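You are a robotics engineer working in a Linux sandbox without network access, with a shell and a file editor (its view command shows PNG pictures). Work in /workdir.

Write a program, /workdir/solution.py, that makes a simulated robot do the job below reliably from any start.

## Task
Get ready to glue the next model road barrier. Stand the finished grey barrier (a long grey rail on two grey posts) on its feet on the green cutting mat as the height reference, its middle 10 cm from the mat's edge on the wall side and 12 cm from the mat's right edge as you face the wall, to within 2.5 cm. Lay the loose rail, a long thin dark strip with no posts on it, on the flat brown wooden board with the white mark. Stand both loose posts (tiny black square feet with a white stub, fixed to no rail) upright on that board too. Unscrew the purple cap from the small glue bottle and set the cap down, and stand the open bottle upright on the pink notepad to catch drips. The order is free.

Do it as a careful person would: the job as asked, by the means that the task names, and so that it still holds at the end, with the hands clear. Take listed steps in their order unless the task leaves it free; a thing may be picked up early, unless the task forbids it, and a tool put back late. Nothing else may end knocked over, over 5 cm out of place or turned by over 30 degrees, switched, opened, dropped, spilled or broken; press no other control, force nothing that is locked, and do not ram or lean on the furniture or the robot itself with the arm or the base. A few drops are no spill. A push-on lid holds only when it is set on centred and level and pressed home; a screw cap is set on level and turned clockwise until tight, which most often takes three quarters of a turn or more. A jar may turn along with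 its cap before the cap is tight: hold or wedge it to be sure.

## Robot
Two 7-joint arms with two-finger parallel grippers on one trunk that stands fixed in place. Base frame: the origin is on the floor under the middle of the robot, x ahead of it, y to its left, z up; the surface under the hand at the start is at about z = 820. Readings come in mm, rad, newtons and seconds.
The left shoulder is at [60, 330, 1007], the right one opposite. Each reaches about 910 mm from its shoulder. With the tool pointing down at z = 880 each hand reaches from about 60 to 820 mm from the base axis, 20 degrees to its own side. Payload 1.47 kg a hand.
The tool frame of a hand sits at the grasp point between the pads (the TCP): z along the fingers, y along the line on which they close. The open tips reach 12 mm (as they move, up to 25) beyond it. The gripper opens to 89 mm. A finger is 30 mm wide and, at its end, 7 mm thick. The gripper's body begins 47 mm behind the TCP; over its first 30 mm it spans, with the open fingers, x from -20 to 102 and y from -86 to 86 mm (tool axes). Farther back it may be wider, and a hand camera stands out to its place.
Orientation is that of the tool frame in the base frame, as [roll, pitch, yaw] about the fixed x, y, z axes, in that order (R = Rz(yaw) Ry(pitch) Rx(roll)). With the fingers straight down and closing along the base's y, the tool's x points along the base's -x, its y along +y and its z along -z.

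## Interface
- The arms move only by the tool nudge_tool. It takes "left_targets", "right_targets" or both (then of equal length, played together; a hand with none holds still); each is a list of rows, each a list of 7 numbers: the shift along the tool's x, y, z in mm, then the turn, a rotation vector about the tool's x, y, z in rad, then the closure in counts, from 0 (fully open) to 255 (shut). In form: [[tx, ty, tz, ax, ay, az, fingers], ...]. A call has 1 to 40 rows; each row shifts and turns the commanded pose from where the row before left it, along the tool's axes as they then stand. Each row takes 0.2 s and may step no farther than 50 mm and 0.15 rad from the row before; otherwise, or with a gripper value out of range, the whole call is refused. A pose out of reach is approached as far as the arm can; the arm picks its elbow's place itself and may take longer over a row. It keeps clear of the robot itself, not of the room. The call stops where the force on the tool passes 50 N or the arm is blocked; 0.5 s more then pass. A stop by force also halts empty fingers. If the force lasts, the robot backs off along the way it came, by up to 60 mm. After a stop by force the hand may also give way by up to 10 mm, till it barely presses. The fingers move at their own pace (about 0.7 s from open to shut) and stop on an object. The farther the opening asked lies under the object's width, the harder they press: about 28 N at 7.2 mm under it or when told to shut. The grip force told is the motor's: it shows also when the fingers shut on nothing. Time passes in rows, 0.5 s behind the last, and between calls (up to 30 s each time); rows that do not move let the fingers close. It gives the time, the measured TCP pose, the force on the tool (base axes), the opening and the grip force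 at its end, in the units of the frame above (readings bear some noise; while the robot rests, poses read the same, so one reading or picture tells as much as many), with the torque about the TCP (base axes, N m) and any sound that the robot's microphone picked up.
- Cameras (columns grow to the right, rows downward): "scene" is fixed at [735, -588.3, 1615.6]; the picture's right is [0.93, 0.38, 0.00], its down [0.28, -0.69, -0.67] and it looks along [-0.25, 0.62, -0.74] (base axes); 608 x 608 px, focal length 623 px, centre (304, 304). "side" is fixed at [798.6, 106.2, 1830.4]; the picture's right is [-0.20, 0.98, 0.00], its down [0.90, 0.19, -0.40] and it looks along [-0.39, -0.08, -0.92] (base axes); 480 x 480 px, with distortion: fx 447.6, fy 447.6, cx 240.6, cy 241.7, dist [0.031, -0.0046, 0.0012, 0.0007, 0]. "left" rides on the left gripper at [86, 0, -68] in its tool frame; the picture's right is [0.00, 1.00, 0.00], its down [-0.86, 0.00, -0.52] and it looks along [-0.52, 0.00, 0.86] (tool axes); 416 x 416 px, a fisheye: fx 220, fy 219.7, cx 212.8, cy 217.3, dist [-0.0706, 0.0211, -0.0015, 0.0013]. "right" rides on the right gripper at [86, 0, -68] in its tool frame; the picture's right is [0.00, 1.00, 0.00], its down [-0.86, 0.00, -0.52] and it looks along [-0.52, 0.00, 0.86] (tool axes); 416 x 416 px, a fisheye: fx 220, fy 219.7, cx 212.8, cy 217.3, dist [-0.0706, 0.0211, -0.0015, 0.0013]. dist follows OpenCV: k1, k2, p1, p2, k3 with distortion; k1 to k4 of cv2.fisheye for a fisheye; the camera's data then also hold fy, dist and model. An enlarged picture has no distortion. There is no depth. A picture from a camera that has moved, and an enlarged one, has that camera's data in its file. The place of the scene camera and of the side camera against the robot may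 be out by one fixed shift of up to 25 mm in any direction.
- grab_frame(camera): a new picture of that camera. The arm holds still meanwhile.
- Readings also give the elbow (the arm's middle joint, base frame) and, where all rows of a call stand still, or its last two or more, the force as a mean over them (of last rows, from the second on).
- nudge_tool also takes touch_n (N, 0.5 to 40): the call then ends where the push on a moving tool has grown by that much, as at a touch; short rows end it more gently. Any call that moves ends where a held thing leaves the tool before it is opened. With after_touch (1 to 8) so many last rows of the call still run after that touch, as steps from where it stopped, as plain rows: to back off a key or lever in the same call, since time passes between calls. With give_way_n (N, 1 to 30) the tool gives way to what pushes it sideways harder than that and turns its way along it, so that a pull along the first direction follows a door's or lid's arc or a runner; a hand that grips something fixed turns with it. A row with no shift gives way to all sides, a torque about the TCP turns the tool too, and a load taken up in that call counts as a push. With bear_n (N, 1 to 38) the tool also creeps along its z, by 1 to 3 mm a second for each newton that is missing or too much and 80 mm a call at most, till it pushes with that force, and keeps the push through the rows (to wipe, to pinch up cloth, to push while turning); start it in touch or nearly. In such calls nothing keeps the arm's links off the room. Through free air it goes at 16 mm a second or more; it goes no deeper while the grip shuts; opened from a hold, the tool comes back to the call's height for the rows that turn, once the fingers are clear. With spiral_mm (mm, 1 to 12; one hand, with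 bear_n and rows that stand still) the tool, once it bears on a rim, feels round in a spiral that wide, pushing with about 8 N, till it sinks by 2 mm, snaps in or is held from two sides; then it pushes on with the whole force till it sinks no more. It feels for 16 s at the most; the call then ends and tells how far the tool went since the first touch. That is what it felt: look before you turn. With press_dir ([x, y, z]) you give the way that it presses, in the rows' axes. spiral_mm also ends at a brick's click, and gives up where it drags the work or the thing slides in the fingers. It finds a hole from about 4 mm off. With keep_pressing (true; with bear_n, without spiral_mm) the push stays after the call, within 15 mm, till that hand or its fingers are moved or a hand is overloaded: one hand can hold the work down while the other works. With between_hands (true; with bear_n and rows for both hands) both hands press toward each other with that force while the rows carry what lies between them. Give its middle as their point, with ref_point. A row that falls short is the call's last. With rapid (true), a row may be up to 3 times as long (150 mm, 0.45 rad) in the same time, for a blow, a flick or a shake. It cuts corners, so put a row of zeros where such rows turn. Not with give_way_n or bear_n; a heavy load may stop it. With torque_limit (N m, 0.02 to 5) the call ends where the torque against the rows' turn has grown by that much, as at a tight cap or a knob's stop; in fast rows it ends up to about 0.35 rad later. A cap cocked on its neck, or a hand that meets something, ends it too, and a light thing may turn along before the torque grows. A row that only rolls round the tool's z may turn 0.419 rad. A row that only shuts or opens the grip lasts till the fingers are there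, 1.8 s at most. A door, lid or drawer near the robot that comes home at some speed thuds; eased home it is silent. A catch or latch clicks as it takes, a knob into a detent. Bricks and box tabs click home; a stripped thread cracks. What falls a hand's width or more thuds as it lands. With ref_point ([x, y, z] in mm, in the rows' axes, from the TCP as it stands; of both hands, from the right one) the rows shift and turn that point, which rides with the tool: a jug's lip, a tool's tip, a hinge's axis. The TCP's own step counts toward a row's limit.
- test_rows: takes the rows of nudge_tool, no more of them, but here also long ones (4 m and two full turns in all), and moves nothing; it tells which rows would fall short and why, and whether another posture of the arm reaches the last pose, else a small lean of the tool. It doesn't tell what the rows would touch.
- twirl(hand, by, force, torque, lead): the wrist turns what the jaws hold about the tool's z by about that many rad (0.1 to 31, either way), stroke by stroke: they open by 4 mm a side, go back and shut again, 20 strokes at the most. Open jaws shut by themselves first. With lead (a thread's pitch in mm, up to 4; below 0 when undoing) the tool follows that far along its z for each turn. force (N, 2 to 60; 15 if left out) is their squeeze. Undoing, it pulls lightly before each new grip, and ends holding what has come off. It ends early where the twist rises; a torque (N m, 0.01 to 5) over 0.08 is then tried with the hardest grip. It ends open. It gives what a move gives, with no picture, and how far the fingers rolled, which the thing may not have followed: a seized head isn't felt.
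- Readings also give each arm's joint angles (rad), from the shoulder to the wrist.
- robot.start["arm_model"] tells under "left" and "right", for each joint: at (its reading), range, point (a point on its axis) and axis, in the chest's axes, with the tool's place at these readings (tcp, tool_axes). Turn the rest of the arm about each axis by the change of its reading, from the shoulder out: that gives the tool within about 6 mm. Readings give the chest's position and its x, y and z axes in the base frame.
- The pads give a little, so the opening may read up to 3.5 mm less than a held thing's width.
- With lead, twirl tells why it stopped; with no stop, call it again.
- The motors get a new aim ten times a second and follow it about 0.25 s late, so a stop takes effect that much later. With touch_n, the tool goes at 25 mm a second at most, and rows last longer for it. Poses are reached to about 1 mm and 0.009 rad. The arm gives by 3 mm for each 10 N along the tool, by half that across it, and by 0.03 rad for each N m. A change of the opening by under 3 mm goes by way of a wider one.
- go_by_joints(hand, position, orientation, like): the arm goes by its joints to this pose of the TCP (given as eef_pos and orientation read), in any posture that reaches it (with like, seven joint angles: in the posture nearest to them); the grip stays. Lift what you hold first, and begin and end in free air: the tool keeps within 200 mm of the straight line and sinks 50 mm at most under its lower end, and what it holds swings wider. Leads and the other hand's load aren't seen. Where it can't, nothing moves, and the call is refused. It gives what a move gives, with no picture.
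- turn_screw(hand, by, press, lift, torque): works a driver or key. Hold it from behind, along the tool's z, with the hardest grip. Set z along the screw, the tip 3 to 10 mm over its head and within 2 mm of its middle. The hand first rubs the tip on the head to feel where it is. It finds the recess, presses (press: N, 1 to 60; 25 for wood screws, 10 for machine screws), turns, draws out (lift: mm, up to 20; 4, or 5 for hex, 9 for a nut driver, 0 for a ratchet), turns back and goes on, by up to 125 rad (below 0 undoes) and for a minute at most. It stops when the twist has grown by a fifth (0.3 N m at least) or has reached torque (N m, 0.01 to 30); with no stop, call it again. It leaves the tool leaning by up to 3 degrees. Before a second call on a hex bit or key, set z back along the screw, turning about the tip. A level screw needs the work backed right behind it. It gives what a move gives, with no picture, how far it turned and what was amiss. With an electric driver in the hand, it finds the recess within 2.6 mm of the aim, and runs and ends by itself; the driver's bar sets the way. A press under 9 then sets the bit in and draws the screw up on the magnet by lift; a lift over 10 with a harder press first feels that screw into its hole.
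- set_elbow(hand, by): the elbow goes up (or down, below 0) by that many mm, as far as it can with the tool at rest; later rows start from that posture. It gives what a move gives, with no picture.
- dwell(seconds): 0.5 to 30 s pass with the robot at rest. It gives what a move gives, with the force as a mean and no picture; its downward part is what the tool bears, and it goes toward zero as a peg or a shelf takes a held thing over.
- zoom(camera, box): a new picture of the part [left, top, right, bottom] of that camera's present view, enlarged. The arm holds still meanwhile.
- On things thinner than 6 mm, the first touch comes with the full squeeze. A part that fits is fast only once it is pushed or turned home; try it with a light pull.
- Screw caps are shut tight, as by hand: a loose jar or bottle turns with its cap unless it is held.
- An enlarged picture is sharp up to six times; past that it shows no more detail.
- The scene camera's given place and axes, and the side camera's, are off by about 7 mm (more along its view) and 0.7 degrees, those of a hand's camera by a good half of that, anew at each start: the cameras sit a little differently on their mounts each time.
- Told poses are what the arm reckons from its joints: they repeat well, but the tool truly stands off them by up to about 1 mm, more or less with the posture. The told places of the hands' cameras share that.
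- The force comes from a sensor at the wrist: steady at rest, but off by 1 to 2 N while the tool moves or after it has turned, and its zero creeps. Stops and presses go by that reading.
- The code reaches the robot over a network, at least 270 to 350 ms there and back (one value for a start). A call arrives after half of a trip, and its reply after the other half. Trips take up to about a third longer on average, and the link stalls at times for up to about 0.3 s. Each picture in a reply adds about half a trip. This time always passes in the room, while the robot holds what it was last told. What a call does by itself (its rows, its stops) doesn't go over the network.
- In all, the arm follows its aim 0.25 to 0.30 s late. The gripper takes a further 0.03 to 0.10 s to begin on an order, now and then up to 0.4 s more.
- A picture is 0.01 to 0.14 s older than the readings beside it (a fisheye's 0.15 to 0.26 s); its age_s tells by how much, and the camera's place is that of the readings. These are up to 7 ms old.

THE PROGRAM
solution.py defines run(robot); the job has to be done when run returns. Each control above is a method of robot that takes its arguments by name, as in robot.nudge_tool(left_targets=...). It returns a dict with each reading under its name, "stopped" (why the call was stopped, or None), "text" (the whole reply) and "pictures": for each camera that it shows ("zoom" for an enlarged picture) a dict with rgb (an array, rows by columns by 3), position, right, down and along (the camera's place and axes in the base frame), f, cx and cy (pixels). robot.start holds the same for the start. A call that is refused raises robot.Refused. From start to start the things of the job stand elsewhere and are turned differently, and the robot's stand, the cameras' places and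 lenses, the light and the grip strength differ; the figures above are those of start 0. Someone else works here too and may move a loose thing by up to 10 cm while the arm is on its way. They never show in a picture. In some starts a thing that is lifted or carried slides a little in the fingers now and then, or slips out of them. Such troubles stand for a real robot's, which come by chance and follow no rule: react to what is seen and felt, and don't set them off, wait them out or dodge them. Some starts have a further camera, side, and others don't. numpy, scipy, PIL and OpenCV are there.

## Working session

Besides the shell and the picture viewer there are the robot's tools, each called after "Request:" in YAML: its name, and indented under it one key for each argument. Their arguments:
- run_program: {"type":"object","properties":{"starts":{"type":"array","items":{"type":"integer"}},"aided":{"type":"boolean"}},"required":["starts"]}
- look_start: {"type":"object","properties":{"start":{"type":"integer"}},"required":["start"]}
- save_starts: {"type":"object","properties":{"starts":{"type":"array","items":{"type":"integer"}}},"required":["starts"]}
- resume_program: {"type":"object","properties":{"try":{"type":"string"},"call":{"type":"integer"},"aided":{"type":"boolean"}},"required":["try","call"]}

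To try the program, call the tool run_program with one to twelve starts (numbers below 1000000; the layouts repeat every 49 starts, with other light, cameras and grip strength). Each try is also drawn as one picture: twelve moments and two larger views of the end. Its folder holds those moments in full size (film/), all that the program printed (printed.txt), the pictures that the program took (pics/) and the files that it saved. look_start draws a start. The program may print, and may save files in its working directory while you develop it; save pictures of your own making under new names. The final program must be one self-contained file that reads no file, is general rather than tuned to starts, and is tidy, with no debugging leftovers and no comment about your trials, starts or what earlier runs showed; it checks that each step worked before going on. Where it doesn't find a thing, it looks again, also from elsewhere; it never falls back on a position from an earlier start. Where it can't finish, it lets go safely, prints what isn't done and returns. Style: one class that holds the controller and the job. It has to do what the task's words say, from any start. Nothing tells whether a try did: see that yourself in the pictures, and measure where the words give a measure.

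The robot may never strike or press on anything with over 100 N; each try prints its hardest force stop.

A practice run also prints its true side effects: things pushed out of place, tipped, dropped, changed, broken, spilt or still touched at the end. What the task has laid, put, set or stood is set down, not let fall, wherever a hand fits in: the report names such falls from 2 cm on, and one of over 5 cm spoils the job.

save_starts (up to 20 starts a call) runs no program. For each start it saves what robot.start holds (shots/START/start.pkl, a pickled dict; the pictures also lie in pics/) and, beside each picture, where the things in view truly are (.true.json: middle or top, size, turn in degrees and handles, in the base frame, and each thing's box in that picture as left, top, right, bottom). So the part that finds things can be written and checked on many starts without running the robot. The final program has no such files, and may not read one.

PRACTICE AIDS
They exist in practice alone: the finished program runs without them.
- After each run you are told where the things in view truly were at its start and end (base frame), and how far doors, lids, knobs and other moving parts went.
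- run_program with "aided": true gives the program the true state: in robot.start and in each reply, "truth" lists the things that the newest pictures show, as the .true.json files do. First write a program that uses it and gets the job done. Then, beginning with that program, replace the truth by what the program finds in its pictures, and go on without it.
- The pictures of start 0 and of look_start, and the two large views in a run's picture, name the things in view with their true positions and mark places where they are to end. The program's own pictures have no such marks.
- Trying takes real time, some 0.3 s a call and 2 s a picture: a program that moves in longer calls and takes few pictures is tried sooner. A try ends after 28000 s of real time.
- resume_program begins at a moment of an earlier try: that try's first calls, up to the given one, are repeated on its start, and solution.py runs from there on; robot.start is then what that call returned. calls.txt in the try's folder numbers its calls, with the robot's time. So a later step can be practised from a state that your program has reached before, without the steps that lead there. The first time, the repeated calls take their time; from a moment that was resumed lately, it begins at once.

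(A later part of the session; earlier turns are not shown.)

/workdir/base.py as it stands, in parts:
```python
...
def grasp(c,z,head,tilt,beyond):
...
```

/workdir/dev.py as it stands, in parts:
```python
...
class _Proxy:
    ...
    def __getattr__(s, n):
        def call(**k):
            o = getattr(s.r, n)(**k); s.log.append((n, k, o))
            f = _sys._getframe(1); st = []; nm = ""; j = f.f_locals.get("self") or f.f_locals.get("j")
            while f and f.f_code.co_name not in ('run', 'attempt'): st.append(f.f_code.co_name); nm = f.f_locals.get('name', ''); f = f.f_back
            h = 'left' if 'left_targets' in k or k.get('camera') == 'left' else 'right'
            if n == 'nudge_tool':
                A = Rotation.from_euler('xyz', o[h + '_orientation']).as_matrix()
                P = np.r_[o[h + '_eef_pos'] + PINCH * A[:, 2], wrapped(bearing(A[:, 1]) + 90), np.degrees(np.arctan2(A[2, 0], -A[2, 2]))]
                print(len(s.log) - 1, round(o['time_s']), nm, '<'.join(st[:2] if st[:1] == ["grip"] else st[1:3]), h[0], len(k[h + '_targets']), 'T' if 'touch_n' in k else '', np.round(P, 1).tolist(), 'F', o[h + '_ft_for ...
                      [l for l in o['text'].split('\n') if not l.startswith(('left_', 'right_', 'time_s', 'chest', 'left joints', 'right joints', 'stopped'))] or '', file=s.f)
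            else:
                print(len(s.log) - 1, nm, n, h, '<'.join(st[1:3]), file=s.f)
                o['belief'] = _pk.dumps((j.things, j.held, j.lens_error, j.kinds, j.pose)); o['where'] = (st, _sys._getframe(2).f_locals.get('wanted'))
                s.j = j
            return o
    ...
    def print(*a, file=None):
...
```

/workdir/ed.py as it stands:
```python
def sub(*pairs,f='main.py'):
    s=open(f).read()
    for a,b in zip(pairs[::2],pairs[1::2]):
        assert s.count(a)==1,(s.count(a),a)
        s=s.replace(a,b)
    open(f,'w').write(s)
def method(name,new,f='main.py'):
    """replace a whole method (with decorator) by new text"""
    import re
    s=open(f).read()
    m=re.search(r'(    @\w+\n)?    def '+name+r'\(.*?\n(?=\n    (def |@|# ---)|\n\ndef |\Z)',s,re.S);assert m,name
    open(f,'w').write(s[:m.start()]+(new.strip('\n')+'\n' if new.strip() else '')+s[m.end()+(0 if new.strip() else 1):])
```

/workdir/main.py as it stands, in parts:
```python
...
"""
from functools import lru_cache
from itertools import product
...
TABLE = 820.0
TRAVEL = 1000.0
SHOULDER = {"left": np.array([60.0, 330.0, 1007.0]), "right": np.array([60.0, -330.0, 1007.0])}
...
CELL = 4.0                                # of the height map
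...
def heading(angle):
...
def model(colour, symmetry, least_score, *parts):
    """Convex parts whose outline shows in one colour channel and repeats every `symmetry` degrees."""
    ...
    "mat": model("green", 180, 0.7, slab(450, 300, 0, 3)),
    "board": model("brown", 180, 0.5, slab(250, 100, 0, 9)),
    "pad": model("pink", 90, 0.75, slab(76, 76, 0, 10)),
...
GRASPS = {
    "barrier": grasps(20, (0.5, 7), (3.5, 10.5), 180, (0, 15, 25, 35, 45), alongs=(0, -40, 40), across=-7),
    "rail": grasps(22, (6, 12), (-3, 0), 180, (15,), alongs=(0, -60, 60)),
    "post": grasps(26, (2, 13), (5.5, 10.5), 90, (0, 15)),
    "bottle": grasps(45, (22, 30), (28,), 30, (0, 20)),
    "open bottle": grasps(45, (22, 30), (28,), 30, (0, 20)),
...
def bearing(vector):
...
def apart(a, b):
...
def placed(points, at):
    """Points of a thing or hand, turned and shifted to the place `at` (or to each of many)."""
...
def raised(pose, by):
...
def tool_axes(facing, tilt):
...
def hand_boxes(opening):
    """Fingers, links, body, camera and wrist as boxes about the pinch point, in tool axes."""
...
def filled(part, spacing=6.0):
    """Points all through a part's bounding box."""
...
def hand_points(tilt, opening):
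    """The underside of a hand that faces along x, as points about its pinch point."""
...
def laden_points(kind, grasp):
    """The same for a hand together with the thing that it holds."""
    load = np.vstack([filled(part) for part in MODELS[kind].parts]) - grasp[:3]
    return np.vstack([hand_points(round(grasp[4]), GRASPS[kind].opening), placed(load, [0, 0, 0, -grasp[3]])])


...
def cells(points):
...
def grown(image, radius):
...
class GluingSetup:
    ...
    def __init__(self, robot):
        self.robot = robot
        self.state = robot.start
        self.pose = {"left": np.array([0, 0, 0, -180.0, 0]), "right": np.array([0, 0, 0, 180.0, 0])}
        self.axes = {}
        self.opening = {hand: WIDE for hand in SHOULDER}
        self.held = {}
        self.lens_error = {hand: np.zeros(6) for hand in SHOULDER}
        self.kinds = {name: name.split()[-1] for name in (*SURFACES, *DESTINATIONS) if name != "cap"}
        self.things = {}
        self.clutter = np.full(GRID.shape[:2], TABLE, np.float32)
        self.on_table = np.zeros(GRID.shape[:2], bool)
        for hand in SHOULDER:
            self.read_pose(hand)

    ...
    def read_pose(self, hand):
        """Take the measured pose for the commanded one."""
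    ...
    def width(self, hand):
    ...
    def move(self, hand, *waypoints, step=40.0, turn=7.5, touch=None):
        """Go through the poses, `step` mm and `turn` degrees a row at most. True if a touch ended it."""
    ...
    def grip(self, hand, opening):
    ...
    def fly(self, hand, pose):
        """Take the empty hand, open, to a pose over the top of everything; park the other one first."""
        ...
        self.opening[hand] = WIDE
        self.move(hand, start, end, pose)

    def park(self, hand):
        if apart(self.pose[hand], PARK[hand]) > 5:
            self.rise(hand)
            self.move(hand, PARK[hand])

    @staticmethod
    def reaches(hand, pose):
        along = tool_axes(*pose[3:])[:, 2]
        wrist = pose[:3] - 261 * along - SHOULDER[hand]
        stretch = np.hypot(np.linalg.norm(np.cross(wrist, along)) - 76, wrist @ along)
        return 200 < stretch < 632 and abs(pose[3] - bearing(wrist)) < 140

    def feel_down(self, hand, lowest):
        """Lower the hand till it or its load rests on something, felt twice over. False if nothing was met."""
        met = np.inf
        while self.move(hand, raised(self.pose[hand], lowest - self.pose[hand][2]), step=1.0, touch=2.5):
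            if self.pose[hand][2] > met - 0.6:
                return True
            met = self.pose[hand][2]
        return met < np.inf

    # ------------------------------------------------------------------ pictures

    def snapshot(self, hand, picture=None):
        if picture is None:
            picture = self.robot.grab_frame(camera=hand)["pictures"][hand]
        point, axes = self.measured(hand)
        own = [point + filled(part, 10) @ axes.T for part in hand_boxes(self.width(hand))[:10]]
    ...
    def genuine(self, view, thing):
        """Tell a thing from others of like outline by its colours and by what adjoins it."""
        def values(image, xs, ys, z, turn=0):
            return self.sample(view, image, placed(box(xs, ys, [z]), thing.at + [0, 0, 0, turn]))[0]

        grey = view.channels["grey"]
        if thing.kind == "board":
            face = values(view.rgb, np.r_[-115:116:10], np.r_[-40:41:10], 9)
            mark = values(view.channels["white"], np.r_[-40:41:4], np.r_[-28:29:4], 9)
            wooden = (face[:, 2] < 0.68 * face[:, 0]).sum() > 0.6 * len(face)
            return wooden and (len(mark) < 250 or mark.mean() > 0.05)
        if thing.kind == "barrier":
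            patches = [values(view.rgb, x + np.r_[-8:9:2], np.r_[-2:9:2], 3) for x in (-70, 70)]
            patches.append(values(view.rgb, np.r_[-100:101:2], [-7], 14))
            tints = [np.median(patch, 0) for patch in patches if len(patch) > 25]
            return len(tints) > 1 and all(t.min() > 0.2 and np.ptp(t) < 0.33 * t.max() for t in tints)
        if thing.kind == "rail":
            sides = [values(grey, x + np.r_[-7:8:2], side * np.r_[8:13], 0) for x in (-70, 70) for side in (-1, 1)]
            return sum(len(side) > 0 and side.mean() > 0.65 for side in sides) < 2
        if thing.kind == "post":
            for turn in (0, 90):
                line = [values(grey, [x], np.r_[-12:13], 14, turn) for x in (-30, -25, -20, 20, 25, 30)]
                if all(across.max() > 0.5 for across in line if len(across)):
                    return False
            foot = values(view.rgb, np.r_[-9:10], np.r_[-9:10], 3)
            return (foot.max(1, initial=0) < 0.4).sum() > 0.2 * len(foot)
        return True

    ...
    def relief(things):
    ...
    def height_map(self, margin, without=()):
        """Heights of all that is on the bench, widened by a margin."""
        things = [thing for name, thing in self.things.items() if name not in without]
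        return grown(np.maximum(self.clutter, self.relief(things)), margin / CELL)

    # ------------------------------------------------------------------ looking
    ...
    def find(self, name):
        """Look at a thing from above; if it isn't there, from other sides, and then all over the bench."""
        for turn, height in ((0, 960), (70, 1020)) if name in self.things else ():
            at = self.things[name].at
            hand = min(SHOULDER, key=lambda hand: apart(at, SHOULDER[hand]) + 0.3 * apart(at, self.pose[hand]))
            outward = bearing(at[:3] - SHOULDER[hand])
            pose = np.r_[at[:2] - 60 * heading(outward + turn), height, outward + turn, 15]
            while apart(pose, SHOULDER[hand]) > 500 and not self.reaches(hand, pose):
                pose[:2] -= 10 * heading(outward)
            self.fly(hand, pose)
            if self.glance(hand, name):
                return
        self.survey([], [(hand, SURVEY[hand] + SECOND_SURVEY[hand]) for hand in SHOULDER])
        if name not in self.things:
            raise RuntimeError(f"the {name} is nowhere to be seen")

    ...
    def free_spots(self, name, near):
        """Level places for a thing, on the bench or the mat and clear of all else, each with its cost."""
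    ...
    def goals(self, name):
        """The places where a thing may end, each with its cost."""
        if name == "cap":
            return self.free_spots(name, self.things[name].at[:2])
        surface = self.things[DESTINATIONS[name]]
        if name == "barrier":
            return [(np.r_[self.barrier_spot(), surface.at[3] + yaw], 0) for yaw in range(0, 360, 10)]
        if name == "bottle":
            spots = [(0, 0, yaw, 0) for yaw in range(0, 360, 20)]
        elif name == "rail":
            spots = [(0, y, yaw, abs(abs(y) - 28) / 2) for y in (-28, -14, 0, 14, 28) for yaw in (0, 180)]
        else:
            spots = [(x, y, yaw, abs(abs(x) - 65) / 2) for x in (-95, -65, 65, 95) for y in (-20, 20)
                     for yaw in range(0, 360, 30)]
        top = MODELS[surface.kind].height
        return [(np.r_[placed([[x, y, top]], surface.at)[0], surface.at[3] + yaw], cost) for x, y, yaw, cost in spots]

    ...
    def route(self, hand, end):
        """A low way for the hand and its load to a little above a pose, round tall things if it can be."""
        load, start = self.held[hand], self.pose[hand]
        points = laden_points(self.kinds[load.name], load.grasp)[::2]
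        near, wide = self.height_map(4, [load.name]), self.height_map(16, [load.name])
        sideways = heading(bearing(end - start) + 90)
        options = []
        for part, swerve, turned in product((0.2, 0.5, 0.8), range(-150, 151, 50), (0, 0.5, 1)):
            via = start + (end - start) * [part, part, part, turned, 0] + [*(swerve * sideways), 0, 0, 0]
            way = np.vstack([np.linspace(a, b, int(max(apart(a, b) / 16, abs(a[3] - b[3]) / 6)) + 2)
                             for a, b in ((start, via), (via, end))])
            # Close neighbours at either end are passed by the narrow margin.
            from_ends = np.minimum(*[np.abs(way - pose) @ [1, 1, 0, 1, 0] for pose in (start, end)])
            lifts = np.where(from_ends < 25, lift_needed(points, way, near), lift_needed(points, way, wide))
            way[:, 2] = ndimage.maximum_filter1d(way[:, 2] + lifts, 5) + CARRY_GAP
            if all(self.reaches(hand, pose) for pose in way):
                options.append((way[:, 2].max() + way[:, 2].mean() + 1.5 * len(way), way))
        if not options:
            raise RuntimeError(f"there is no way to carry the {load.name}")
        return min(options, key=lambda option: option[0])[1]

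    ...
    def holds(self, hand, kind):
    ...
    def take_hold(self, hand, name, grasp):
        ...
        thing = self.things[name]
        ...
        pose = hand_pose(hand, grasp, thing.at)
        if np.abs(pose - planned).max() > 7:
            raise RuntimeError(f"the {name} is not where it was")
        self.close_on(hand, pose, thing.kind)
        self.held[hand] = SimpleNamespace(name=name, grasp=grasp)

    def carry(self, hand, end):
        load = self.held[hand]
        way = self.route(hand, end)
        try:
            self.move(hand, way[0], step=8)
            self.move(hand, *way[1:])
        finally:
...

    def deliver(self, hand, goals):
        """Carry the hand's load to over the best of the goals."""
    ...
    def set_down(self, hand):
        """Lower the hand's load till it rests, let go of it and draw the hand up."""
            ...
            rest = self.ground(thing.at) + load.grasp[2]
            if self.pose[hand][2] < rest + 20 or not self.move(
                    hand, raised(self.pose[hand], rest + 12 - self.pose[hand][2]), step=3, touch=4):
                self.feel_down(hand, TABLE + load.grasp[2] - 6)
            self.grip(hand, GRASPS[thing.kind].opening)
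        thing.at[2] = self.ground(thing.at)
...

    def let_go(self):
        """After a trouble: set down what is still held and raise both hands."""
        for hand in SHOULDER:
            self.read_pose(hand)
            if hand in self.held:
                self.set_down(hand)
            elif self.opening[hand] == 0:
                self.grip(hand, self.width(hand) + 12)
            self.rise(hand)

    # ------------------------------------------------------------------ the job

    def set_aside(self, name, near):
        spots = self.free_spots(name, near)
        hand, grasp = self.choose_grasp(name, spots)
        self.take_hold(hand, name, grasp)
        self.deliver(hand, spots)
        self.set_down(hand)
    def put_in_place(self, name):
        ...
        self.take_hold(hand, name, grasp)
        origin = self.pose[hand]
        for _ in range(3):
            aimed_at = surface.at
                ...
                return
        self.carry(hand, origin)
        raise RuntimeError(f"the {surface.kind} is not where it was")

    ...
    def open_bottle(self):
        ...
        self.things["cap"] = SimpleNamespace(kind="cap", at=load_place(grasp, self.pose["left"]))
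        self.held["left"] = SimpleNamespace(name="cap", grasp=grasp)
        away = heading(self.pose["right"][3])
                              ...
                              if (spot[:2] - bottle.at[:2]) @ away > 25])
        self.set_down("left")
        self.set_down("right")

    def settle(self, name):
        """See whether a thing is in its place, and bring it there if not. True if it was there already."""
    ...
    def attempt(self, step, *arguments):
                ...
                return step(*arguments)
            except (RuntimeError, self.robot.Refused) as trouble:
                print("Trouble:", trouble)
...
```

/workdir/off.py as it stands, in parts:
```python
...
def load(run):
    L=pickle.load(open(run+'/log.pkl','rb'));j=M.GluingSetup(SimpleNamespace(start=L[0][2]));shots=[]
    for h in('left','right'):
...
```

View /workdir/my/a.png

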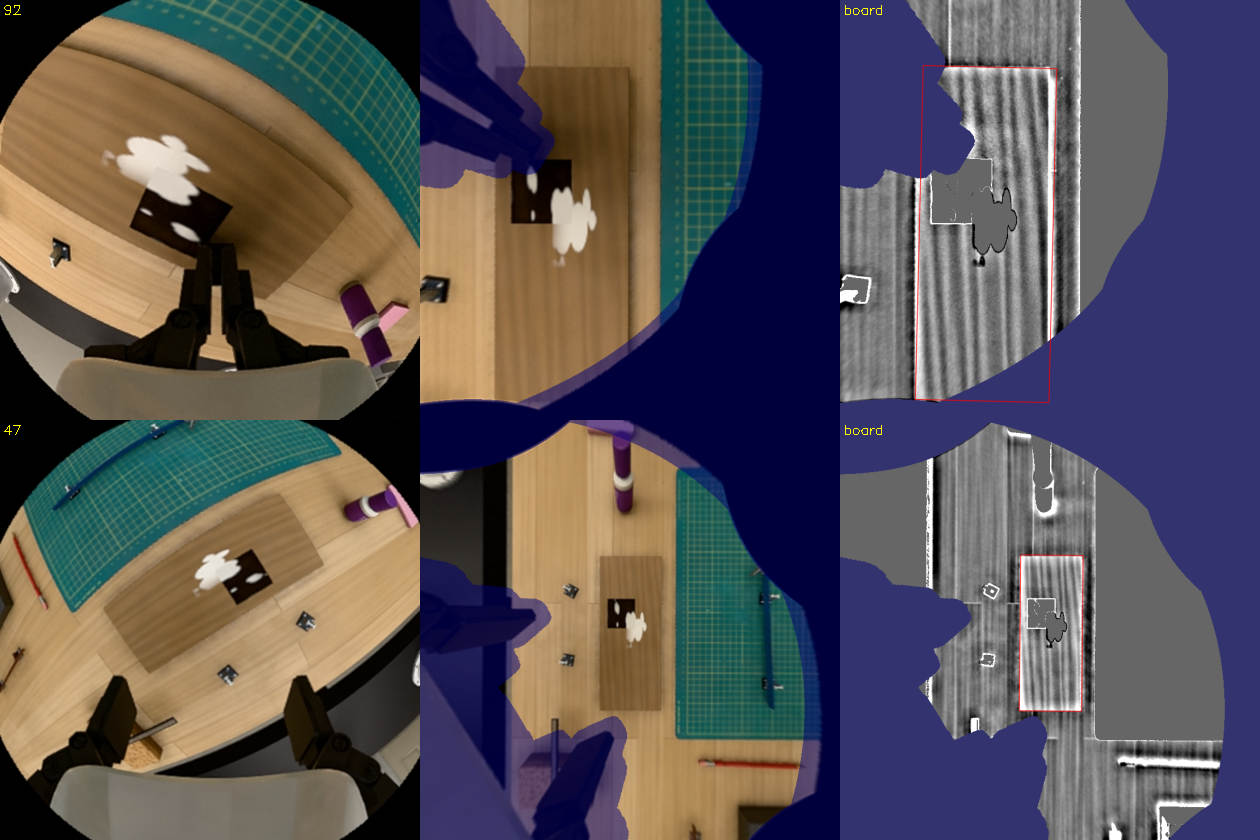

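```bash
cd /workdir && cat > p5.py <<'E'
from ed import *
sub('np.r_[-40:41:4], np.r_[-28:29:4], 9)','np.r_[-10:11:2], np.r_[-10:11:2], 9)',
'(len(mark) < 250 or mark.mean() > 0.05)','(len(mark) < 90 or mark.mean() > 0.25)',
'for y in (-28, -14, 0, 14, 28)','for y in (-28, -14, 14, 28)',
'"board": model("brown", 180, 0.5,','"board": model("brown", 180, 0.45,')
E
python p5.py; cat main.py dev.py > solution.py; python t5.py board 'runs/005_start1*' 'runs/006*'
```

```text
runs/005_start1 0:0.86[F0.65] 0:0.85 3:0.84 5:0.82 7:0.84 9:0.84 11:0.81 14:0.80 16:0.80[F0.62] 18:0.77 20:0.85 22:0.82
runs/005_start13 0:0.86 0:0.79 3:0.76[F0.52] 5:0.74[F0.51] 7:0.67 9:0.76 11:0.62 14:0.68 16:0.80 18:0.77 20:0.58 22:0.85
runs/005_start19 0:0.52 0:0.76 3:0.77 5:0.84 7:0.80 9:0.75 11:0.63 14:0.79 16:0.86[F0.60] 18:0.81 20:0.86 22:0.80
runs/006_start0 0:0.75 0:0.86 3:0.77 5:0.77 7:0.83[F0.65] 10:0.82 12:0.84 14:0.78 16:0.82 32:0.86 34:0.80 40:0.80 47:0.73[F0.61] 49:0.79 63:0.73[F0.61] 65:0.80 79:0.73[F0.61] 81:0.75 85:0.79 92:0.69[F0.52] 100:0.79 102:0.82[F0.61] 104:0.80 111:0.67 119:0.80 123:0.73 125:0.63 132:0.83 139:0.75[F0.61] 147:0.79 153:0.78 160:0.73[F0.61] 162:0.80
```

Request:
run_program:
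  starts: [0]
  aided: true

```text
start 0: the program crashed; ended at 418 s after 192 calls; force stops 1, the hardest at 50 N; side effects: super glue/cap tipped; picture: runs/010_start0/film.png
truly, at the start (base frame, mm): grey model barrier middle [323.0, -227.0, 829.0], turned -90.0 degrees; cutting mat middle [715.0, 0.0, 821.0], turned -90.0 degrees; barrier rail middle [380.0, 280.0, 852.0], turned -90.0 degrees; diorama base board middle [490.0, 50.0, 824.0], turned -90.0 degrees; super glue bottle middle [480.0, -160.0, 862.0], turned -90.0 degrees; sticky notes middle [460.0, -316.0, 825.0], turned -84.0 degrees; barrier post middle [386.0, 95.0, 829.0], turned 98.0 degrees; barrier post middle [391.0, -20.0, 829.0], turned 118.0 degrees; super glue cap middle [480.0, -160.0, 892.0], turned -90.0 degrees; pigment dish middle [600.0, -290.0, 826.0], turned -90.0 degrees; sanding block middle [380.0, 280.0, 835.0], turned 0.0 degrees; primer spray button middle [630.0, -585.0, 972.0], slid to -0.0 (shut 0.0, open 3.0); scouring sponge middle [630.0, -480.0, 836.0]; brown paint dish middle [690.0, -290.0, 826.0], turned -90.0 degrees; red paint brush middle [680.0, -360.0, 825.0], turned 0.0 degrees; black pigment brush middle [680.0, -395.0, 825.0], turned 0.0 degrees
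truly, at the end (base frame, mm): grey model barrier middle [764.0, -104.0, 832.0], turned -30.0 degrees; cutting mat middle [715.0, 0.0, 821.0], turned -90.0 degrees; barrier rail middle [459.0, 50.0, 831.0], turned -87.0 degrees; diorama base board middle [490.0, 50.0, 824.0], turned -90.0 degrees; super glue bottle middle [463.0, -316.0, 872.0], turned -84.0 degrees; sticky notes middle [460.0, -316.0, 825.0], turned -84.0 degrees; barrier post middle [511.0, 115.0, 838.0], turned 118.0 degrees; barrier post middle [511.0, -13.0, 838.0], turned 121.0 degrees; glued barrier post middle [680.0, -9.0, 832.0], turned -100.0 degrees; glued barrier rail middle [690.0, 59.0, 836.0], turned -106.0 degrees; glued barrier post middle [716.0, 125.0, 832.0], turned -106.0 degrees; blue model barrier middle [845.0, 85.0, 832.0], turned -89.0 degrees; super glue cap middle [408.0, -211.0, 830.0], turned -69.0 degrees; brown paint dish middle [690.0, -290.0, 826.0], turned -90.0 degrees; pigment dish middle [600.0, -290.0, 826.0], turned -90.0 degrees; rust paint dish middle [780.0, -290.0, 826.0], turned -90.0 degrees
truly, parts that move: primer spray button slides from 0 (shut) to 3 (open) mm: -0 at the start, -0 to -0 on the way, -0 at the end; height gauge head slides from 0 (shut) to 95 (open) mm: 60 at the start, 60 to 60 on the way, 60 at the end
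Trouble: stopped in row 9 (left hand): the force on the tool passed its limit at 50 N (the readings are from after the stop) (hand on the other arm); the commanded pose is now the measured one
Trouble: the cap is nowhere to be seen
Trouble: the second post is not where it was
Trouble: the left hand fell short of its aim
Traceback (most recent call last):
  File "solution.py", line 950, in attempt
    return step(*arguments)
  File "solution.py", line 934, in settle
    self.find(name)
    ~~~~~~~~~^^^^^^
  File "solution.py", line 661, in find
    self.fly(hand, pose)
    ~~~~~~~~^^^^^^^^^^^^
  File "solution.py", line 279, in fly
    self.move(hand, start, end, pose)
    ~~~~~~~~~^^^^^^^^^^^^^^^^^^^^^^^^
  File "solution.py", line 258, in move
    raise RuntimeError(f"the {hand} hand fell short of its aim")
RuntimeError: the left hand fell short of its aim

During handling of the above exception, another exception occurred:

Traceback (most recent call last):
  File "solution.py", line 1001, in run
    try: _run(p)
         ~~~~^^^
  File "solution.py", line 968, in run
    GluingSetup(robot).run()
    ~~~~~~~~~~~~~~~~~~~~~~^^
  File "solution.py", line 959, in run
    undone = [name for name in DESTINATIONS if not self.attempt(self.settle, name)]
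                                                   ~~~~~~~~~~~~^^^^^^^^^^^^^^^^^^^
  File "solution.py", line 953, in attempt
    self.let_go()
    ~~~~~~~~~~~^^
  File "solution.py", line 842, in let_go
    self.rise(hand)
    ~~~~~~~~~^^^^^^
  File "solution.py", line 268, in rise
    self.move(hand, raised(self.pose[hand], height - self.pose[hand][2]))
    ~~~~~~~~~^^^^^^^^^^^^^^^^^^^^^^^^^^^^^^^^^^^^^^^^^^^^^^^^^^^^^^^^^^^^
  File "solution.py", line 258, in move
    raise RuntimeError(f"the {hand} hand fell short of its aim")
RuntimeError: the left hand fell short of its aim
```

```bash
cd /workdir; sed -n '33,82p' runs/010_start0/trace.txt | cut -c1-170; grep -B3 "second post is not" runs/010_start0/trace.txt| cut -c1-170; tail -6 runs/010_start0/trace.txt | cut -c1-330; python - <<'E'
import pickle,numpy as np
L=pickle.load(open('runs/010_start0/log.pkl','rb'))
for n,k,o in L[-5:]:
    if n=='nudge_tool': print(o['left_joint angles'],o['left_elbow'])
E
```

```text
33 barrier grab_frame right glance<find
34 101 cap fly<find r 10  [424.6, -182.9, 960.7, 22.2, 14.8] F [0.2, 0.2, -0.1] w 88.7 0.1  
35 cap grab_frame right glance<find
36 105 cap fly<take_hold r 14  [480.3, -160.2, 895.6, 85.4, 67.9] F [-0.2, 1.2, 0.6] w 88.7 0.1  
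37 cap grab_frame right glance<take_hold
38 107 cap close_on<take_hold r 1  [479.2, -160.7, 895.7, 84.6, 67.9] F [-0.4, 1.3, 0.5] w 88.7 0.0  
39 109 cap grip<close_on r 2  [479.3, -160.7, 895.7, 84.6, 67.9] F [-0.5, 1.2, 0.5] w 45.2 0.0  
40 112 cap close_on<take_hold r 10 T [479.1, -160.5, 850.2, 84.6, 67.9] F [0.1, 0.3, 0.0] w 45.2 0.1  
41 113 cap grip<close_on r 2  [478.9, -160.5, 850.3, 84.6, 67.9] F [-0.1, 0.1, 0.1] w 26.8 28.7  
42 119 cap open_bottle<settle l 22  [477.8, -159.1, 940.0, -140.1, 27.9] F [0.0, -0.1, 0.1] w 88.7 0.1  
43 120 cap close_on<unscrew l 1  [479.4, -161.2, 940.0, -140.2, 28.1] F [0.0, -0.2, -0.2] w 88.7 0.0  
44 122 cap grip<close_on l 2  [479.3, -161.2, 939.9, -140.2, 28.1] F [0.3, -0.3, 0.0] w 33.6 0.1  
45 124 cap close_on<unscrew l 9 T [479.2, -161.3, 895.5, -140.2, 28.2] F [0.1, -0.1, -0.1] w 33.6 0.0  
46 126 cap grip<close_on l 2  [479.2, -160.8, 895.8, -140.3, 28.1] F [-1.2, 1.4, 0.6] w 19.9 27.8  
47 131 cap unscrew<open_bottle l 19  [479.7, -160.6, 896.8, -45.0, 28.2] F [-0.9, 0.0, 2.7] w 19.9 28.5  
48 132 cap grip<unscrew l 2  [478.7, -161.0, 896.1, -45.2, 28.2] F [0.5, -0.2, -0.3] w 34.4 0.0  
49 136 cap unscrew<open_bottle l 13  [479.1, -160.0, 895.6, -140.0, 27.8] F [0.0, 0.3, 0.0] w 34.4 0.2  
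50 137 cap grip<unscrew l 2  [478.9, -160.1, 895.3, -139.9, 27.8] F [0.7, -0.5, -0.3] w 20.3 27.8  
51 142 cap unscrew<open_bottle l 19  [478.7, -159.8, 896.3, -45.3, 28.1] F [0.1, -1.5, 0.4] w 20.3 28.0  
52 143 cap grip<unscrew l 2  [478.1, -159.6, 896.2, -44.8, 28.1] F [0.3, 0.0, -0.4] w 34.4 0.1  
53 147 cap unscrew<open_bottle l 13  [477.9, -158.5, 895.9, -140.3, 27.8] F [0.1, 0.1, -0.5] w 34.4 0.1  
54 149 cap grip<unscrew l 2  [478.3, -159.0, 895.7, -140.1, 27.8] F [2.0, -1.9, -0.1] w 20.3 27.8  
55 153 cap unscrew<open_bottle l 19  [478.1, -159.1, 896.4, -45.2, 28.4] F [1.3, -0.8, 1.3] w 20.3 27.9  
56 156 cap unscrew<open_bottle l 7 T [477.5, -158.1, 902.4, -45.2, 28.2] F [0.3, -0.2, -0.1] w 20.3 28.2  
57 158 cap carry<deliver l 5  [477.1, -159.2, 935.9, -45.2, 28.2] F [0.3, -0.2, 0.3] w 20.3 27.8  
58 160 cap carry<deliver l 17  [403.5, -209.6, 880.7, -44.6, 29.0] F [0.2, 0.5, 0.9] w 20.3 27.8 stopped in row 9 (left hand): the force on the tool passed its limit at 5
## Trouble: stopped in row 9 (left hand): the force on the tool passed its limit at 50 N (the readings are from after the stop) (hand on the other arm); the commanded pos
59 162  set_down<let_go l 10 T [402.9, -211.1, 881.1, -44.6, 29.0] F [-0.2, 0.3, 0.6] w 20.3 28.2 stopped in row 3 (left hand): the force on the tool changed by as much a
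60 163  grip<set_down l 2  [403.0, -211.2, 881.2, -44.6, 29.0] F [-0.1, 0.1, 0.0] w 34.4 0.1  ['stops so far: 1, the hardest at 50 N']
61 165  set_down<let_go l 4  [402.2, -210.7, 928.1, -44.6, 29.0] F [-0.2, 0.1, 0.0] w 34.4 0.1  ['stops so far: 1, the hardest at 50 N']
62 166  rise<let_go l 2  [402.3, -210.5, 1000.3, -44.6, 29.0] F [0.0, 0.1, -0.1] w 34.4 0.0  ['stops so far: 1, the hardest at 50 N']
63 168  feel_down<set_down r 7 T [481.3, -165.0, 850.2, 85.4, 69.3] F [0.3, 0.0, 0.5] w 26.8 27.5 stopped in row 3 (right hand): touch ['stops so far: 1, the hardest at 5
64 169  feel_down<set_down r 7 T [481.3, -165.1, 850.2, 85.4, 69.3] F [0.1, 0.0, 0.4] w 26.8 28.2 stopped in row 3 (right hand): touch ['stops so far: 1, the hardest at 5
65 170  grip<set_down r 2  [481.3, -165.1, 850.2, 85.4, 69.3] F [-0.2, 0.0, 0.0] w 45.6 0.1  ['stops so far: 1, the hardest at 50 N']
66 173  set_down<let_go r 8  [481.3, -165.5, 940.6, 85.3, 69.5] F [-0.3, -0.1, 0.0] w 45.6 0.1  ['stops so far: 1, the hardest at 50 N']
67 174  rise<let_go r 2  [479.9, -169.8, 994.5, 85.5, 70.2] F [-1.0, -5.3, -9.9] w 45.2 0.0  ['stops so far: 1, the hardest at 50 N']
68 179 cap park<fly l 16  [399.1, 399.5, 1031.8, 0.1, 9.9] F [0.0, 0.1, -0.2] w 33.6 0.0  ['stops so far: 1, the hardest at 50 N']
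69 183 cap fly<find r 14  [346.7, -230.4, 960.4, 19.4, 15.0] F [0.5, -0.9, -0.9] w 88.7 0.0  ['stops so far: 1, the hardest at 50 N']
70 cap grab_frame right glance<find
71 187 cap fly<find r 12  [402.8, -270.5, 1019.7, 89.2, 15.3] F [0.0, -0.8, -0.3] w 88.7 0.1  ['stops so far: 1, the hardest at 50 N']
72 cap grab_frame right glance<find
73 191 cap park<survey r 12  [399.5, -401.0, 1029.5, -0.1, 9.9] F [0.3, -0.9, -0.8] w 88.7 0.2  ['stops so far: 1, the hardest at 50 N']
74 195 cap survey<find l 12  [479.2, 150.0, 1020.9, -89.9, 9.8] F [-0.2, 0.1, 0.1] w 88.7 0.1  ['stops so far: 1, the hardest at 50 N']
75 cap grab_frame left survey<find
76 199 cap survey<find l 10  [619.0, 120.3, 1021.9, -19.8, 15.1] F [0.1, 0.0, -0.2] w 88.7 0.0  ['stops so far: 1, the hardest at 50 N']
77 cap grab_frame left survey<find
78 201 cap survey<find l 6  [418.8, 239.9, 1021.1, 9.9, 10.6] F [-0.5, 0.4, -0.1] w 88.7 0.1  ['stops so far: 1, the hardest at 50 N']
79 cap grab_frame left survey<find
80 204 cap survey<find l 8  [329.4, 59.9, 1000.9, -45.1, 9.9] F [-0.1, 0.1, 0.0] w 88.7 0.0  ['stops so far: 1, the hardest at 50 N']
81 cap grab_frame left survey<find
166 second post grab_frame left glance<find
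167 376 second post fly<take_hold l 9  [385.3, 96.6, 880.8, 9.7, -0.3] F [0.2, 0.1, 0.0] w 88.7 0.0  ['stops so far: 1, the hardest at 50 N']
168 second post grab_frame left glance<take_hold
## Trouble: the second post is not where it was
188 second post grab_frame left glance<find
189 415 barrier fly<find l 8  [661.0, 28.6, 959.2, -26.9, 15.0] F [-0.1, 0.1, 0.2] w 88.7 0.1  ['stops so far: 1, the hardest at 50 N']
190 barrier grab_frame left glance<find
191 417 barrier fly<find l 5  [680.2, -34.2, 959.5, -30.2, 14.9] F [0.5, 0.3, 0.4] w 88.7 0.1  ['left hand out of reach, approached as far as the arm can: row 4 (row 4: joint 1 at its end (1 is at the shoulder); short by 22.0 mm and 0.017 rad)', 'stops so far: 1, the hardest at 50 N']
## Trouble: the left hand fell short of its aim
192 418  rise<let_go l 2  [679.9, -34.7, 963.3, -30.2, 14.9] F [-0.3, -0.2, -0.1] w 88.7 0.0  ['left hand out of reach, approached as far as the arm can: row 1 (row 1: joint 1 at its end (1 is at the shoulder); short by 17.0 mm and 0.0 rad)', 'stops so far: 1, the hardest at 50 N']
[2.78, -1.136, -1.564, 1.363, -1.286, 1.442, 0.557] [327.0, 374.9, 1131.1]
[3.063, -1.203, -1.588, 1.04, -1.354, 1.506, 0.454] [337.2, 299.1, 1111.9]
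[3.068, -1.197, -1.588, 1.031, -1.351, 1.511, 0.45] [336.0, 298.1, 1112.9]
```

```bash
cd /workdir && cat > q.py <<'E'
import pickle,numpy as np,sys
np.set_printoptions(precision=1,suppress=True,linewidth=200)
L=pickle.load(open(sys.argv[1]+'/log.pkl','rb'));T=open(sys.argv[1]+'/trace.txt').read().split('\n');T={int(l.split()[0]):l for l in T if l[:1].isdigit()}
for h in sys.argv[2:]:
    last=np.zeros(7)
    for i,(n,k,o) in enumerate(L):
        if h+'_targets' in k or i==0:
            q=np.array(o[h+'_joint angles'])
            if np.abs(q-last).max()>.45: print(h[0],i,q,np.array(o[h+'_elbow']).round(),T[i][T[i].index('['):T[i].index(']')+1] if i else '');last=q
E
python -c "
import pickle;m=pickle.load(open('shots/0/start.pkl','rb'))['arm_model']
for h in ('left','right'): print(m[h])"; python q.py runs/010_start0 left right
```

```text
{'at': [0.99274, -0.30334, -0.30613, 1.88094, -0.09006, 1.55142, -2.44049], 'range': [[-3.05433, 3.05433], [-2.02458, 2.05949], [-3.05433, 3.05433], [-0.05236, 3.15905], [-3.05433, 3.05433], [-1.65806, 3.10669], [-3.05433, 3.05433]], 'point': [[60.0, 330.0, 0.0], [60.0, 330.0, 0.0], [12.2, 403.3, 279.6], [51.5, 371.9, 294.6], [318.8, 155.3, 364.9], [318.8, 155.3, 364.9], [376.8, 106.3, 267.8]], 'axis': [[0.0, 0.0, -1.0], [0.8375, 0.5465, 0.0], [0.1632, -0.2502, -0.9543], [0.6414, 0.7619, -0.09], [-0.7637, 0.6452, 0.0201], [0.6454, 0.7639, 0.0], [0.0005, -0.0004, 1.0]], 'slides': [False, False, False, False, False, False, False], 'tcp': [376.7, 106.3, 118.0], 'tool_axes': [[-1.0, 0.0004, 0.0005], [0.0004, 1.0, 0.0004], [-0.0005, 0.0004, -1.0]]}
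{'at': [1.39504, -0.81385, -0.84125, 2.07031, -0.57544, 1.66679, -2.46388], 'range': [[-3.05433, 3.05433], [-2.02458, 2.05949], [-3.05433, 3.05433], [-0.05236, 3.15905], [-3.05433, 3.05433], [-1.65806, 3.10669], [-3.05433, 3.05433]], 'point': [[60.0, -330.0, 0.0], [60.0, -330.0, 0.0], [22.8, -539.7, 201.2], [65.5, -522.9, 226.6], [352.7, -346.0, 324.3], [352.7, -346.0, 324.3], [411.9, -298.3, 227.4]], 'axis': [[0.0, 0.0, 1.0], [-0.9846, 0.1749, 0.0], [-0.1271, -0.7157, 0.6867], [-0.5667, 0.6206, 0.542], [0.7755, 0.624, 0.0963], [-0.6269, 0.7791, 0.0004], [0.0001, 0.0005, -1.0]], 'slides': [False, False, False, False, False, False, False], 'tcp': [411.9, -298.2, 77.6], 'tool_axes': [[-1.0, 0.0001, -0.0001], [0.0001, 1.0, 0.0005], [0.0001, 0.0005, -1.0]]}
l 0 [ 1.  -0.3 -0.3  1.9 -0.1  1.6 -2.4] [  52.  372. 1302.] 
l 2 [ 0.7 -0.1 -0.4  2.   0.1  1.2 -1.3] [  79.  339. 1304.] [480.2, 150.3, 1020.3, -90.0, 10.0]
l 4 [ 0.7  0.2 -0.4  1.7  0.1  1.  -0.1] [ 155.  275. 1284.] [620.5, 119.7, 1020.3, -20.1, 14.9]
l 6 [ 0.7 -0.5 -0.3  2.4 -0.3  1.2  0.7] [ -12.  410. 1285.] [419.8, 240.1, 1020.0, 10.0, 10.0]
l 8 [ 0.6 -0.8 -0.6  2.4 -0.4  1.3  0.2] [ -68.  450. 1248.] [399.7, 400.3, 1030.3, -0.3, 10.0]
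l 42 [ 0.8  0.7 -0.2  1.1  0.6  1.5 -1.9] [ 230.  172. 1193.] [477.8, -159.1, 940.0, -140.1, 27.9]
l 47 [ 1.5  0.4 -0.7  1.9  0.5  0.4 -0.3] [ 104.  170. 1254.] [479.7, -160.6, 896.8, -45.0, 28.2]
l 49 [ 0.8  0.7 -0.1  1.2  0.6  1.3 -2. ] [ 232.  171. 1190.] [479.1, -160.0, 895.6, -140.0, 27.8]
l 51 [ 1.5  0.4 -0.6  1.9  0.5  0.4 -0.2] [ 105.  172. 1255.] [478.7, -159.8, 896.3, -45.3, 28.1]
l 53 [ 0.8  0.7 -0.1  1.2  0.6  1.3 -2. ] [ 232.  172. 1192.] [477.9, -158.5, 895.9, -140.3, 27.8]
l 55 [ 1.5  0.4 -0.6  1.9  0.5  0.4 -0.2] [ 106.  174. 1256.] [478.1, -159.1, 896.4, -45.2, 28.4]
l 68 [ 1.1 -1.1 -0.8  2.3 -0.8  1.5  0.5] [ -24.  560. 1176.] [399.1, 399.5, 1031.8, 0.1, 9.9]
l 74 [ 2.  -1.  -1.2  1.9 -0.8  1.5 -0.6] [ 207.  511. 1192.] [479.2, 150.0, 1020.9, -89.9, 9.8]
l 76 [ 2.4 -0.7 -1.7  1.6 -0.8  1.2  0.5] [ 232.  416. 1234.] [619.0, 120.3, 1021.9, -19.8, 15.1]
l 78 [ 1.4 -0.8 -0.8  2.3 -0.7  1.4  1.1] [  67.  527. 1230.] [418.8, 239.9, 1021.1, 9.9, 10.6]
l 80 [ 1.9 -0.8 -0.8  2.4 -0.7  1.3  0.6] [ 154.  491. 1239.] [329.4, 59.9, 1000.9, -45.1, 9.9]
l 82 [ 1.4 -0.8 -1.1  2.  -0.8  1.4  0.8] [  78.  527. 1229.] [519.2, 400.4, 1021.9, 20.0, 10.1]
l 118 [ 1.9 -0.7 -1.1  2.3 -0.8  1.   0.6] [ 157.  475. 1248.] [439.0, 83.1, 960.4, -33.1, 15.1]
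l 120 [ 1.1 -1.4 -0.6  2.8 -0.8  1.5  0.8] [ -30.  601. 1093.] [316.2, 290.5, 959.8, -8.9, 15.1]
l 122 [ 1.5 -1.7 -1.1  2.5 -1.1  1.7 -0.6] [ 98. 625. 994.] [378.7, 281.6, 904.3, -89.7, 15.2]
l 132 [ 2.3 -1.5 -1.4  2.2 -1.3  1.4 -0.2] [ 295.  508. 1049.] [461.1, 51.1, 855.2, -89.6, 15.4]
l 138 [ 2.1 -1.2 -1.1  2.3 -1.2  1.5  0.8] [ 243.  526. 1136.] [413.1, 85.2, 960.0, -34.5, 14.8]
l 145 [ 1.5 -1.5 -0.8  2.3 -1.   2.   0.8] [  72.  620. 1073.] [400.0, 400.3, 1030.3, 0.0, 9.8]
l 165 [ 2.  -1.4 -0.9  2.6 -1.1  1.6  0.9] [ 207.  572. 1098.] [336.6, 131.1, 959.3, -35.6, 14.6]
l 167 [ 2.2 -1.1 -1.3  2.3 -1.   1.4  1.6] [ 253.  500. 1158.] [385.3, 96.6, 880.8, 9.7, -0.3]
l 170 [ 2.2 -1.2 -1.1  2.3 -1.2  1.5  0.8] [ 256.  517. 1130.] [440.4, 83.2, 959.7, -33.0, 15.0]
l 174 [ 2.6 -1.2 -1.4  2.1 -1.2  1.6  0.3] [ 317.  434. 1115.] [391.1, 15.9, 881.3, -73.6, 0.1]
l 187 [ 2.  -1.2 -1.1  2.3 -1.2  1.5  0.8] [ 214.  550. 1135.] [454.7, 143.2, 959.7, -25.3, 15.0]
l 189 [ 2.8 -1.1 -1.6  1.4 -1.3  1.4  0.6] [ 327.  375. 1131.] [661.0, 28.6, 959.2, -26.9, 15.0]
r 0 [ 1.4 -0.8 -0.8  2.1 -0.6  1.7 -2.5] [  65. -523. 1234.] 
r 1 [ 0.4 -0.7 -0.5  2.4 -0.3  1.2  0.1] [ -70. -409. 1263.] [400.4, -400.3, 1029.1, -0.1, 9.9]
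r 9 [ 1.1 -0.3 -0.8  2.1 -0.1  1.2 -1.2] [  66. -396. 1297.] [460.6, -190.0, 1019.8, 90.0, 9.8]
r 11 [ 0.9  0.5 -0.8  1.4  0.4  1.1 -0.1] [ 195. -210. 1244.] [680.7, -129.7, 1019.7, 9.9, 15.1]
r 13 [ 0.9 -0.8 -0.7  2.4 -0.6  1.3  0.6] [ -27. -489. 1243.] [420.1, -360.5, 1019.3, -9.8, 10.1]
r 15 [ 1.   0.6 -0.8  1.4  0.5  1.  -0.3] [ 197. -178. 1224.] [661.9, -25.2, 959.2, 27.0, 15.1]
r 17 [ 0.9 -1.4 -0.4  2.9 -0.5  1.4  0.5] [ -86. -569. 1108.] [267.0, -248.1, 960.0, 21.7, 15.0]
r 19 [ 0.5 -0.5  0.1  2.7 -0.2  1.1  2.2] [ -18. -367. 1292.] [316.5, -226.7, 882.6, -90.0, 15.0]
r 26 [ 0.4  0.9 -0.   1.  -0.2  1.1  1. ] [ 308. -234. 1141.] [760.0, -110.7, 853.9, -29.9, 15.1]
r 32 [ 0.1  0.5  0.2  1.4 -0.1  1.   0.1] [ 249. -292. 1234.] [708.4, -123.8, 961.1, 17.8, 14.9]
r 34 [ 0.1 -0.5  0.2  2.5  0.2  0.8 -0.1] [ -30. -330. 1291.] [424.6, -182.9, 960.7, 22.2, 14.8]
r 36 [ 1.8 -0.5 -1.9  2.4  1.   0.9 -2.3] [ 145. -466. 1258.] [480.3, -160.2, 895.6, 85.4, 67.9]
r 67 [ 1.3 -0.3 -1.4  2.4  1.   1.1 -2.2] [  89. -429. 1286.] [479.9, -169.8, 994.5, 85.5, 70.2]
r 69 [-0.  -0.9  0.3  2.8  0.3  1.  -0.3] [-135. -311. 1231.] [346.7, -230.4, 960.4, 19.4, 15.0]
r 71 [ 0.3 -0.5 -0.2  2.3  0.2  1.3 -1.5] [ -24. -364. 1291.] [402.8, -270.5, 1019.7, 89.2, 15.3]
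r 73 [-0.3 -0.6  0.   2.4  0.1  1.2 -0.3] [ -58. -298. 1278.] [399.5, -401.0, 1029.5, -0.1, 9.9]
r 85 [ 0.2 -0.2  0.   2.1  0.2  1.2 -1.4] [  47. -333. 1304.] [459.9, -190.9, 1019.5, 90.0, 9.9]
r 87 [ 0.3  0.4 -0.   1.4 -0.   1.1  0.2] [ 211. -278. 1258.] [679.4, -131.1, 1018.6, 10.0, 14.9]
r 89 [ 0.1 -0.6 -0.2  2.4 -0.1  1.1  0.2] [ -50. -353. 1283.] [419.8, -360.8, 1019.5, -9.8, 10.0]
r 91 [ 0.5 -0.7 -0.   2.6  0.   1.1 -0.3] [ -73. -412. 1260.] [329.7, -170.9, 1000.1, 45.2, 10.0]
r 93 [ 0.2 -0.2 -0.2  2.2 -0.1  1.   0.1] [  57. -339. 1305.] [519.9, -300.2, 999.5, 0.1, 9.7]
r 97 [ 0.2 -0.7 -0.2  2.7 -0.1  0.9  0.1] [ -81. -370. 1266.] [400.5, -317.4, 959.8, 2.1, 15.0]
r 101 [ 0.4  0.  -0.   2.2 -0.   1.   0.4] [ 110. -310. 1300.] [482.1, -164.1, 903.2, -0.2, -0.1]
r 114 [ 0.2 -0.7 -0.1  2.7 -0.1  0.9  0.1] [ -83. -359. 1267.] [399.7, -318.3, 960.0, 2.2, 15.0]
r 146 [ 0.5  0.   0.3  2.2 -0.   0.9  0.3] [ 106. -289. 1298.] [386.7, -18.3, 881.5, 28.7, -0.1]
r 164 [-0.  -0.6 -0.2  2.4 -0.1  1.2 -0.1] [ -66. -338. 1277.] [400.3, -401.1, 1029.1, 0.1, 9.9]
```

```bash
cd /workdir && cat > p6.py <<'E'
from ed import *
method('rise','''
    def rise(self, hand):
        if self.pose[hand][2] < TRAVEL - 1:
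            self.move(hand, *[self.within_reach(hand, raised(self.pose[hand], part * (TRAVEL - self.pose[hand][2])))
                              for part in (0.4, 1)])
''')
sub('''        self.move(hand, start, end, pose)
''','''        self.move(hand, self.within_reach(hand, start), self.within_reach(hand, end), pose)
        self.raise_elbow(hand)

    def raise_elbow(self, hand):
        """Keep the elbow up, where the arm reaches farthest and stays well clear of the bench."""
        elbow = self.state[hand + "_elbow"] - SHOULDER[hand]
        wrist = self.wrist(hand, self.pose[hand])
        if abs(elbow[:2] @ heading(bearing(wrist) + 90)) > 120:
            self.state = self.robot.set_elbow(hand=hand, by=250)
''',
'''    @staticmethod
    def reaches(hand, pose):
        along = tool_axes(*pose[3:])[:, 2]
        wrist = pose[:3] - 261 * along - SHOULDER[hand]
''','''    @staticmethod
    def wrist(hand, pose):
        """Where the wrist is, from the shoulder."""
        return pose[:3] - 261 * tool_axes(*pose[3:])[:, 2] - SHOULDER[hand]

    def within_reach(self, hand, pose):
        """The pose, drawn in toward the shoulder as far as need be."""
        pose = np.array(pose, float)
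        while apart(pose, SHOULDER[hand]) > 500 and not self.reaches(hand, pose):
            pose[:2] -= 5 * heading(bearing(pose[:3] - SHOULDER[hand]))
        return pose

    def reaches(self, hand, pose):
        along, wrist = tool_axes(*pose[3:])[:, 2], self.wrist(hand, pose)
''',
'''            pose = np.r_[at[:2] - 60 * heading(outward + turn), height, outward + turn, 15]
            while apart(pose, SHOULDER[hand]) > 500 and not self.reaches(hand, pose):
                pose[:2] -= 10 * heading(outward)
            self.fly(hand, pose)
''','''            self.fly(hand, self.within_reach(hand, [*(at[:2] - 60 * heading(facing)), height, facing, 15]))
''','outward = bearing(at[:3] - SHOULDER[hand])\n            self.fly','facing = bearing(at[:3] - SHOULDER[hand]) + turn\n            self.fly',
'''    return np.vstack([hand_points(round(grasp[4]), GRASPS[kind].opening), placed(load, [0, 0, 0, -grasp[3]])])
''','''    hand = np.maximum(hand_points(round(grasp[4]), GRASPS[kind].opening), [-np.inf, -np.inf, -grasp[2]])
    return np.vstack([hand, placed(load, [0, 0, 0, -grasp[3]])])
''',
'if np.abs(pose - planned).max() > 7:','if apart(pose, planned) > 7 or abs(pose[3] - planned[3]) > 20:',
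'''options.append((way[:, 2].max() + way[:, 2].mean() + 1.5 * len(way), way))''',
'''over_bench = way[:, 2] - load.grasp[2] - TABLE
                options.append((over_bench.max() + 0.05 * over_bench.sum() + len(way), way))''',
'''        return grown(np.maximum(self.clutter, self.relief(things)), margin / CELL)
''','''        heights = np.maximum(self.clutter, self.relief(things))
        for hand, load in self.held.items():
            if load.name not in without:
                body = np.vstack([filled(part, 3) for part in hand_boxes(self.width(hand))])
                body = self.pose[hand][:3] + body @ self.axes[hand].T
                np.maximum.at(heights, cells(body), body[:, 2])
        return grown(heights, margin / CELL)
''','"""Heights of all that is on the bench, widened by a margin."""','"""Heights of all that is on the bench, and of a hand that holds it there, widened by a margin."""',
'''        self.set_down("left")
        self.set_down("right")
''','''        self.set_down("left")
        self.park("left")
        self.set_down("right")
''',
'''            if self.pose[hand][2] < rest + 20 or not self.move(
                    hand, raised(self.pose[hand], rest + 12 - self.pose[hand][2]), step=3, touch=4):
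                self.feel_down(hand, TABLE + load.grasp[2] - 6)
''','''            if self.pose[hand][2] > rest + 20:
                self.move(hand, raised(self.pose[hand], rest + 14 - self.pose[hand][2]), step=3, touch=4)
            self.feel_down(hand, TABLE + load.grasp[2] - 6)
''',
'from functools','from contextlib import suppress\nfrom functools')
method('let_go','''
    def let_go(self):
        """After a trouble: set down what is still held, on a free spot, and take both hands away."""
        for hand in SHOULDER:
            self.read_pose(hand)
            load = self.held.get(hand)
            with suppress(*self.troubles):
                if load and self.holds(hand, self.kinds[load.name]) and load.lifted:
                    self.deliver(hand, self.free_spots(load.name, self.things[load.name].at[:2]))
            with suppress(*self.troubles):
                if load:
                    self.set_down(hand)
                elif self.opening[hand] == 0:
                    self.grip(hand, self.width(hand) + 14)
            with suppress(*self.troubles):
                self.park(hand)
''')
sub('''        self.state = robot.start
''','''        self.state = robot.start
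        self.troubles = (RuntimeError, robot.Refused)
''','except (RuntimeError, self.robot.Refused) as trouble','except self.troubles as trouble',
'SimpleNamespace(name=name, grasp=grasp)','SimpleNamespace(name=name, grasp=grasp, lifted=False)',
'SimpleNamespace(name="cap", grasp=grasp)','SimpleNamespace(name="cap", grasp=grasp, lifted=True)',
'''        way = self.route(hand, end)
''','''        way = self.route(hand, end)
        load.lifted = True
''','''        origin = self.pose[hand]
''','','''        self.carry(hand, origin)
''','')
E
python p6.py; sed -i 's/SimpleNamespace(start=L\[0\]\[2\])/SimpleNamespace(start=L[0][2],Refused=KeyError)/' off.py; sed -i "s/'stopped'))\]/'stopped', 'stops so'))]/" dev.py; cat main.py dev.py > solution.py
```

```text
(no output)
```

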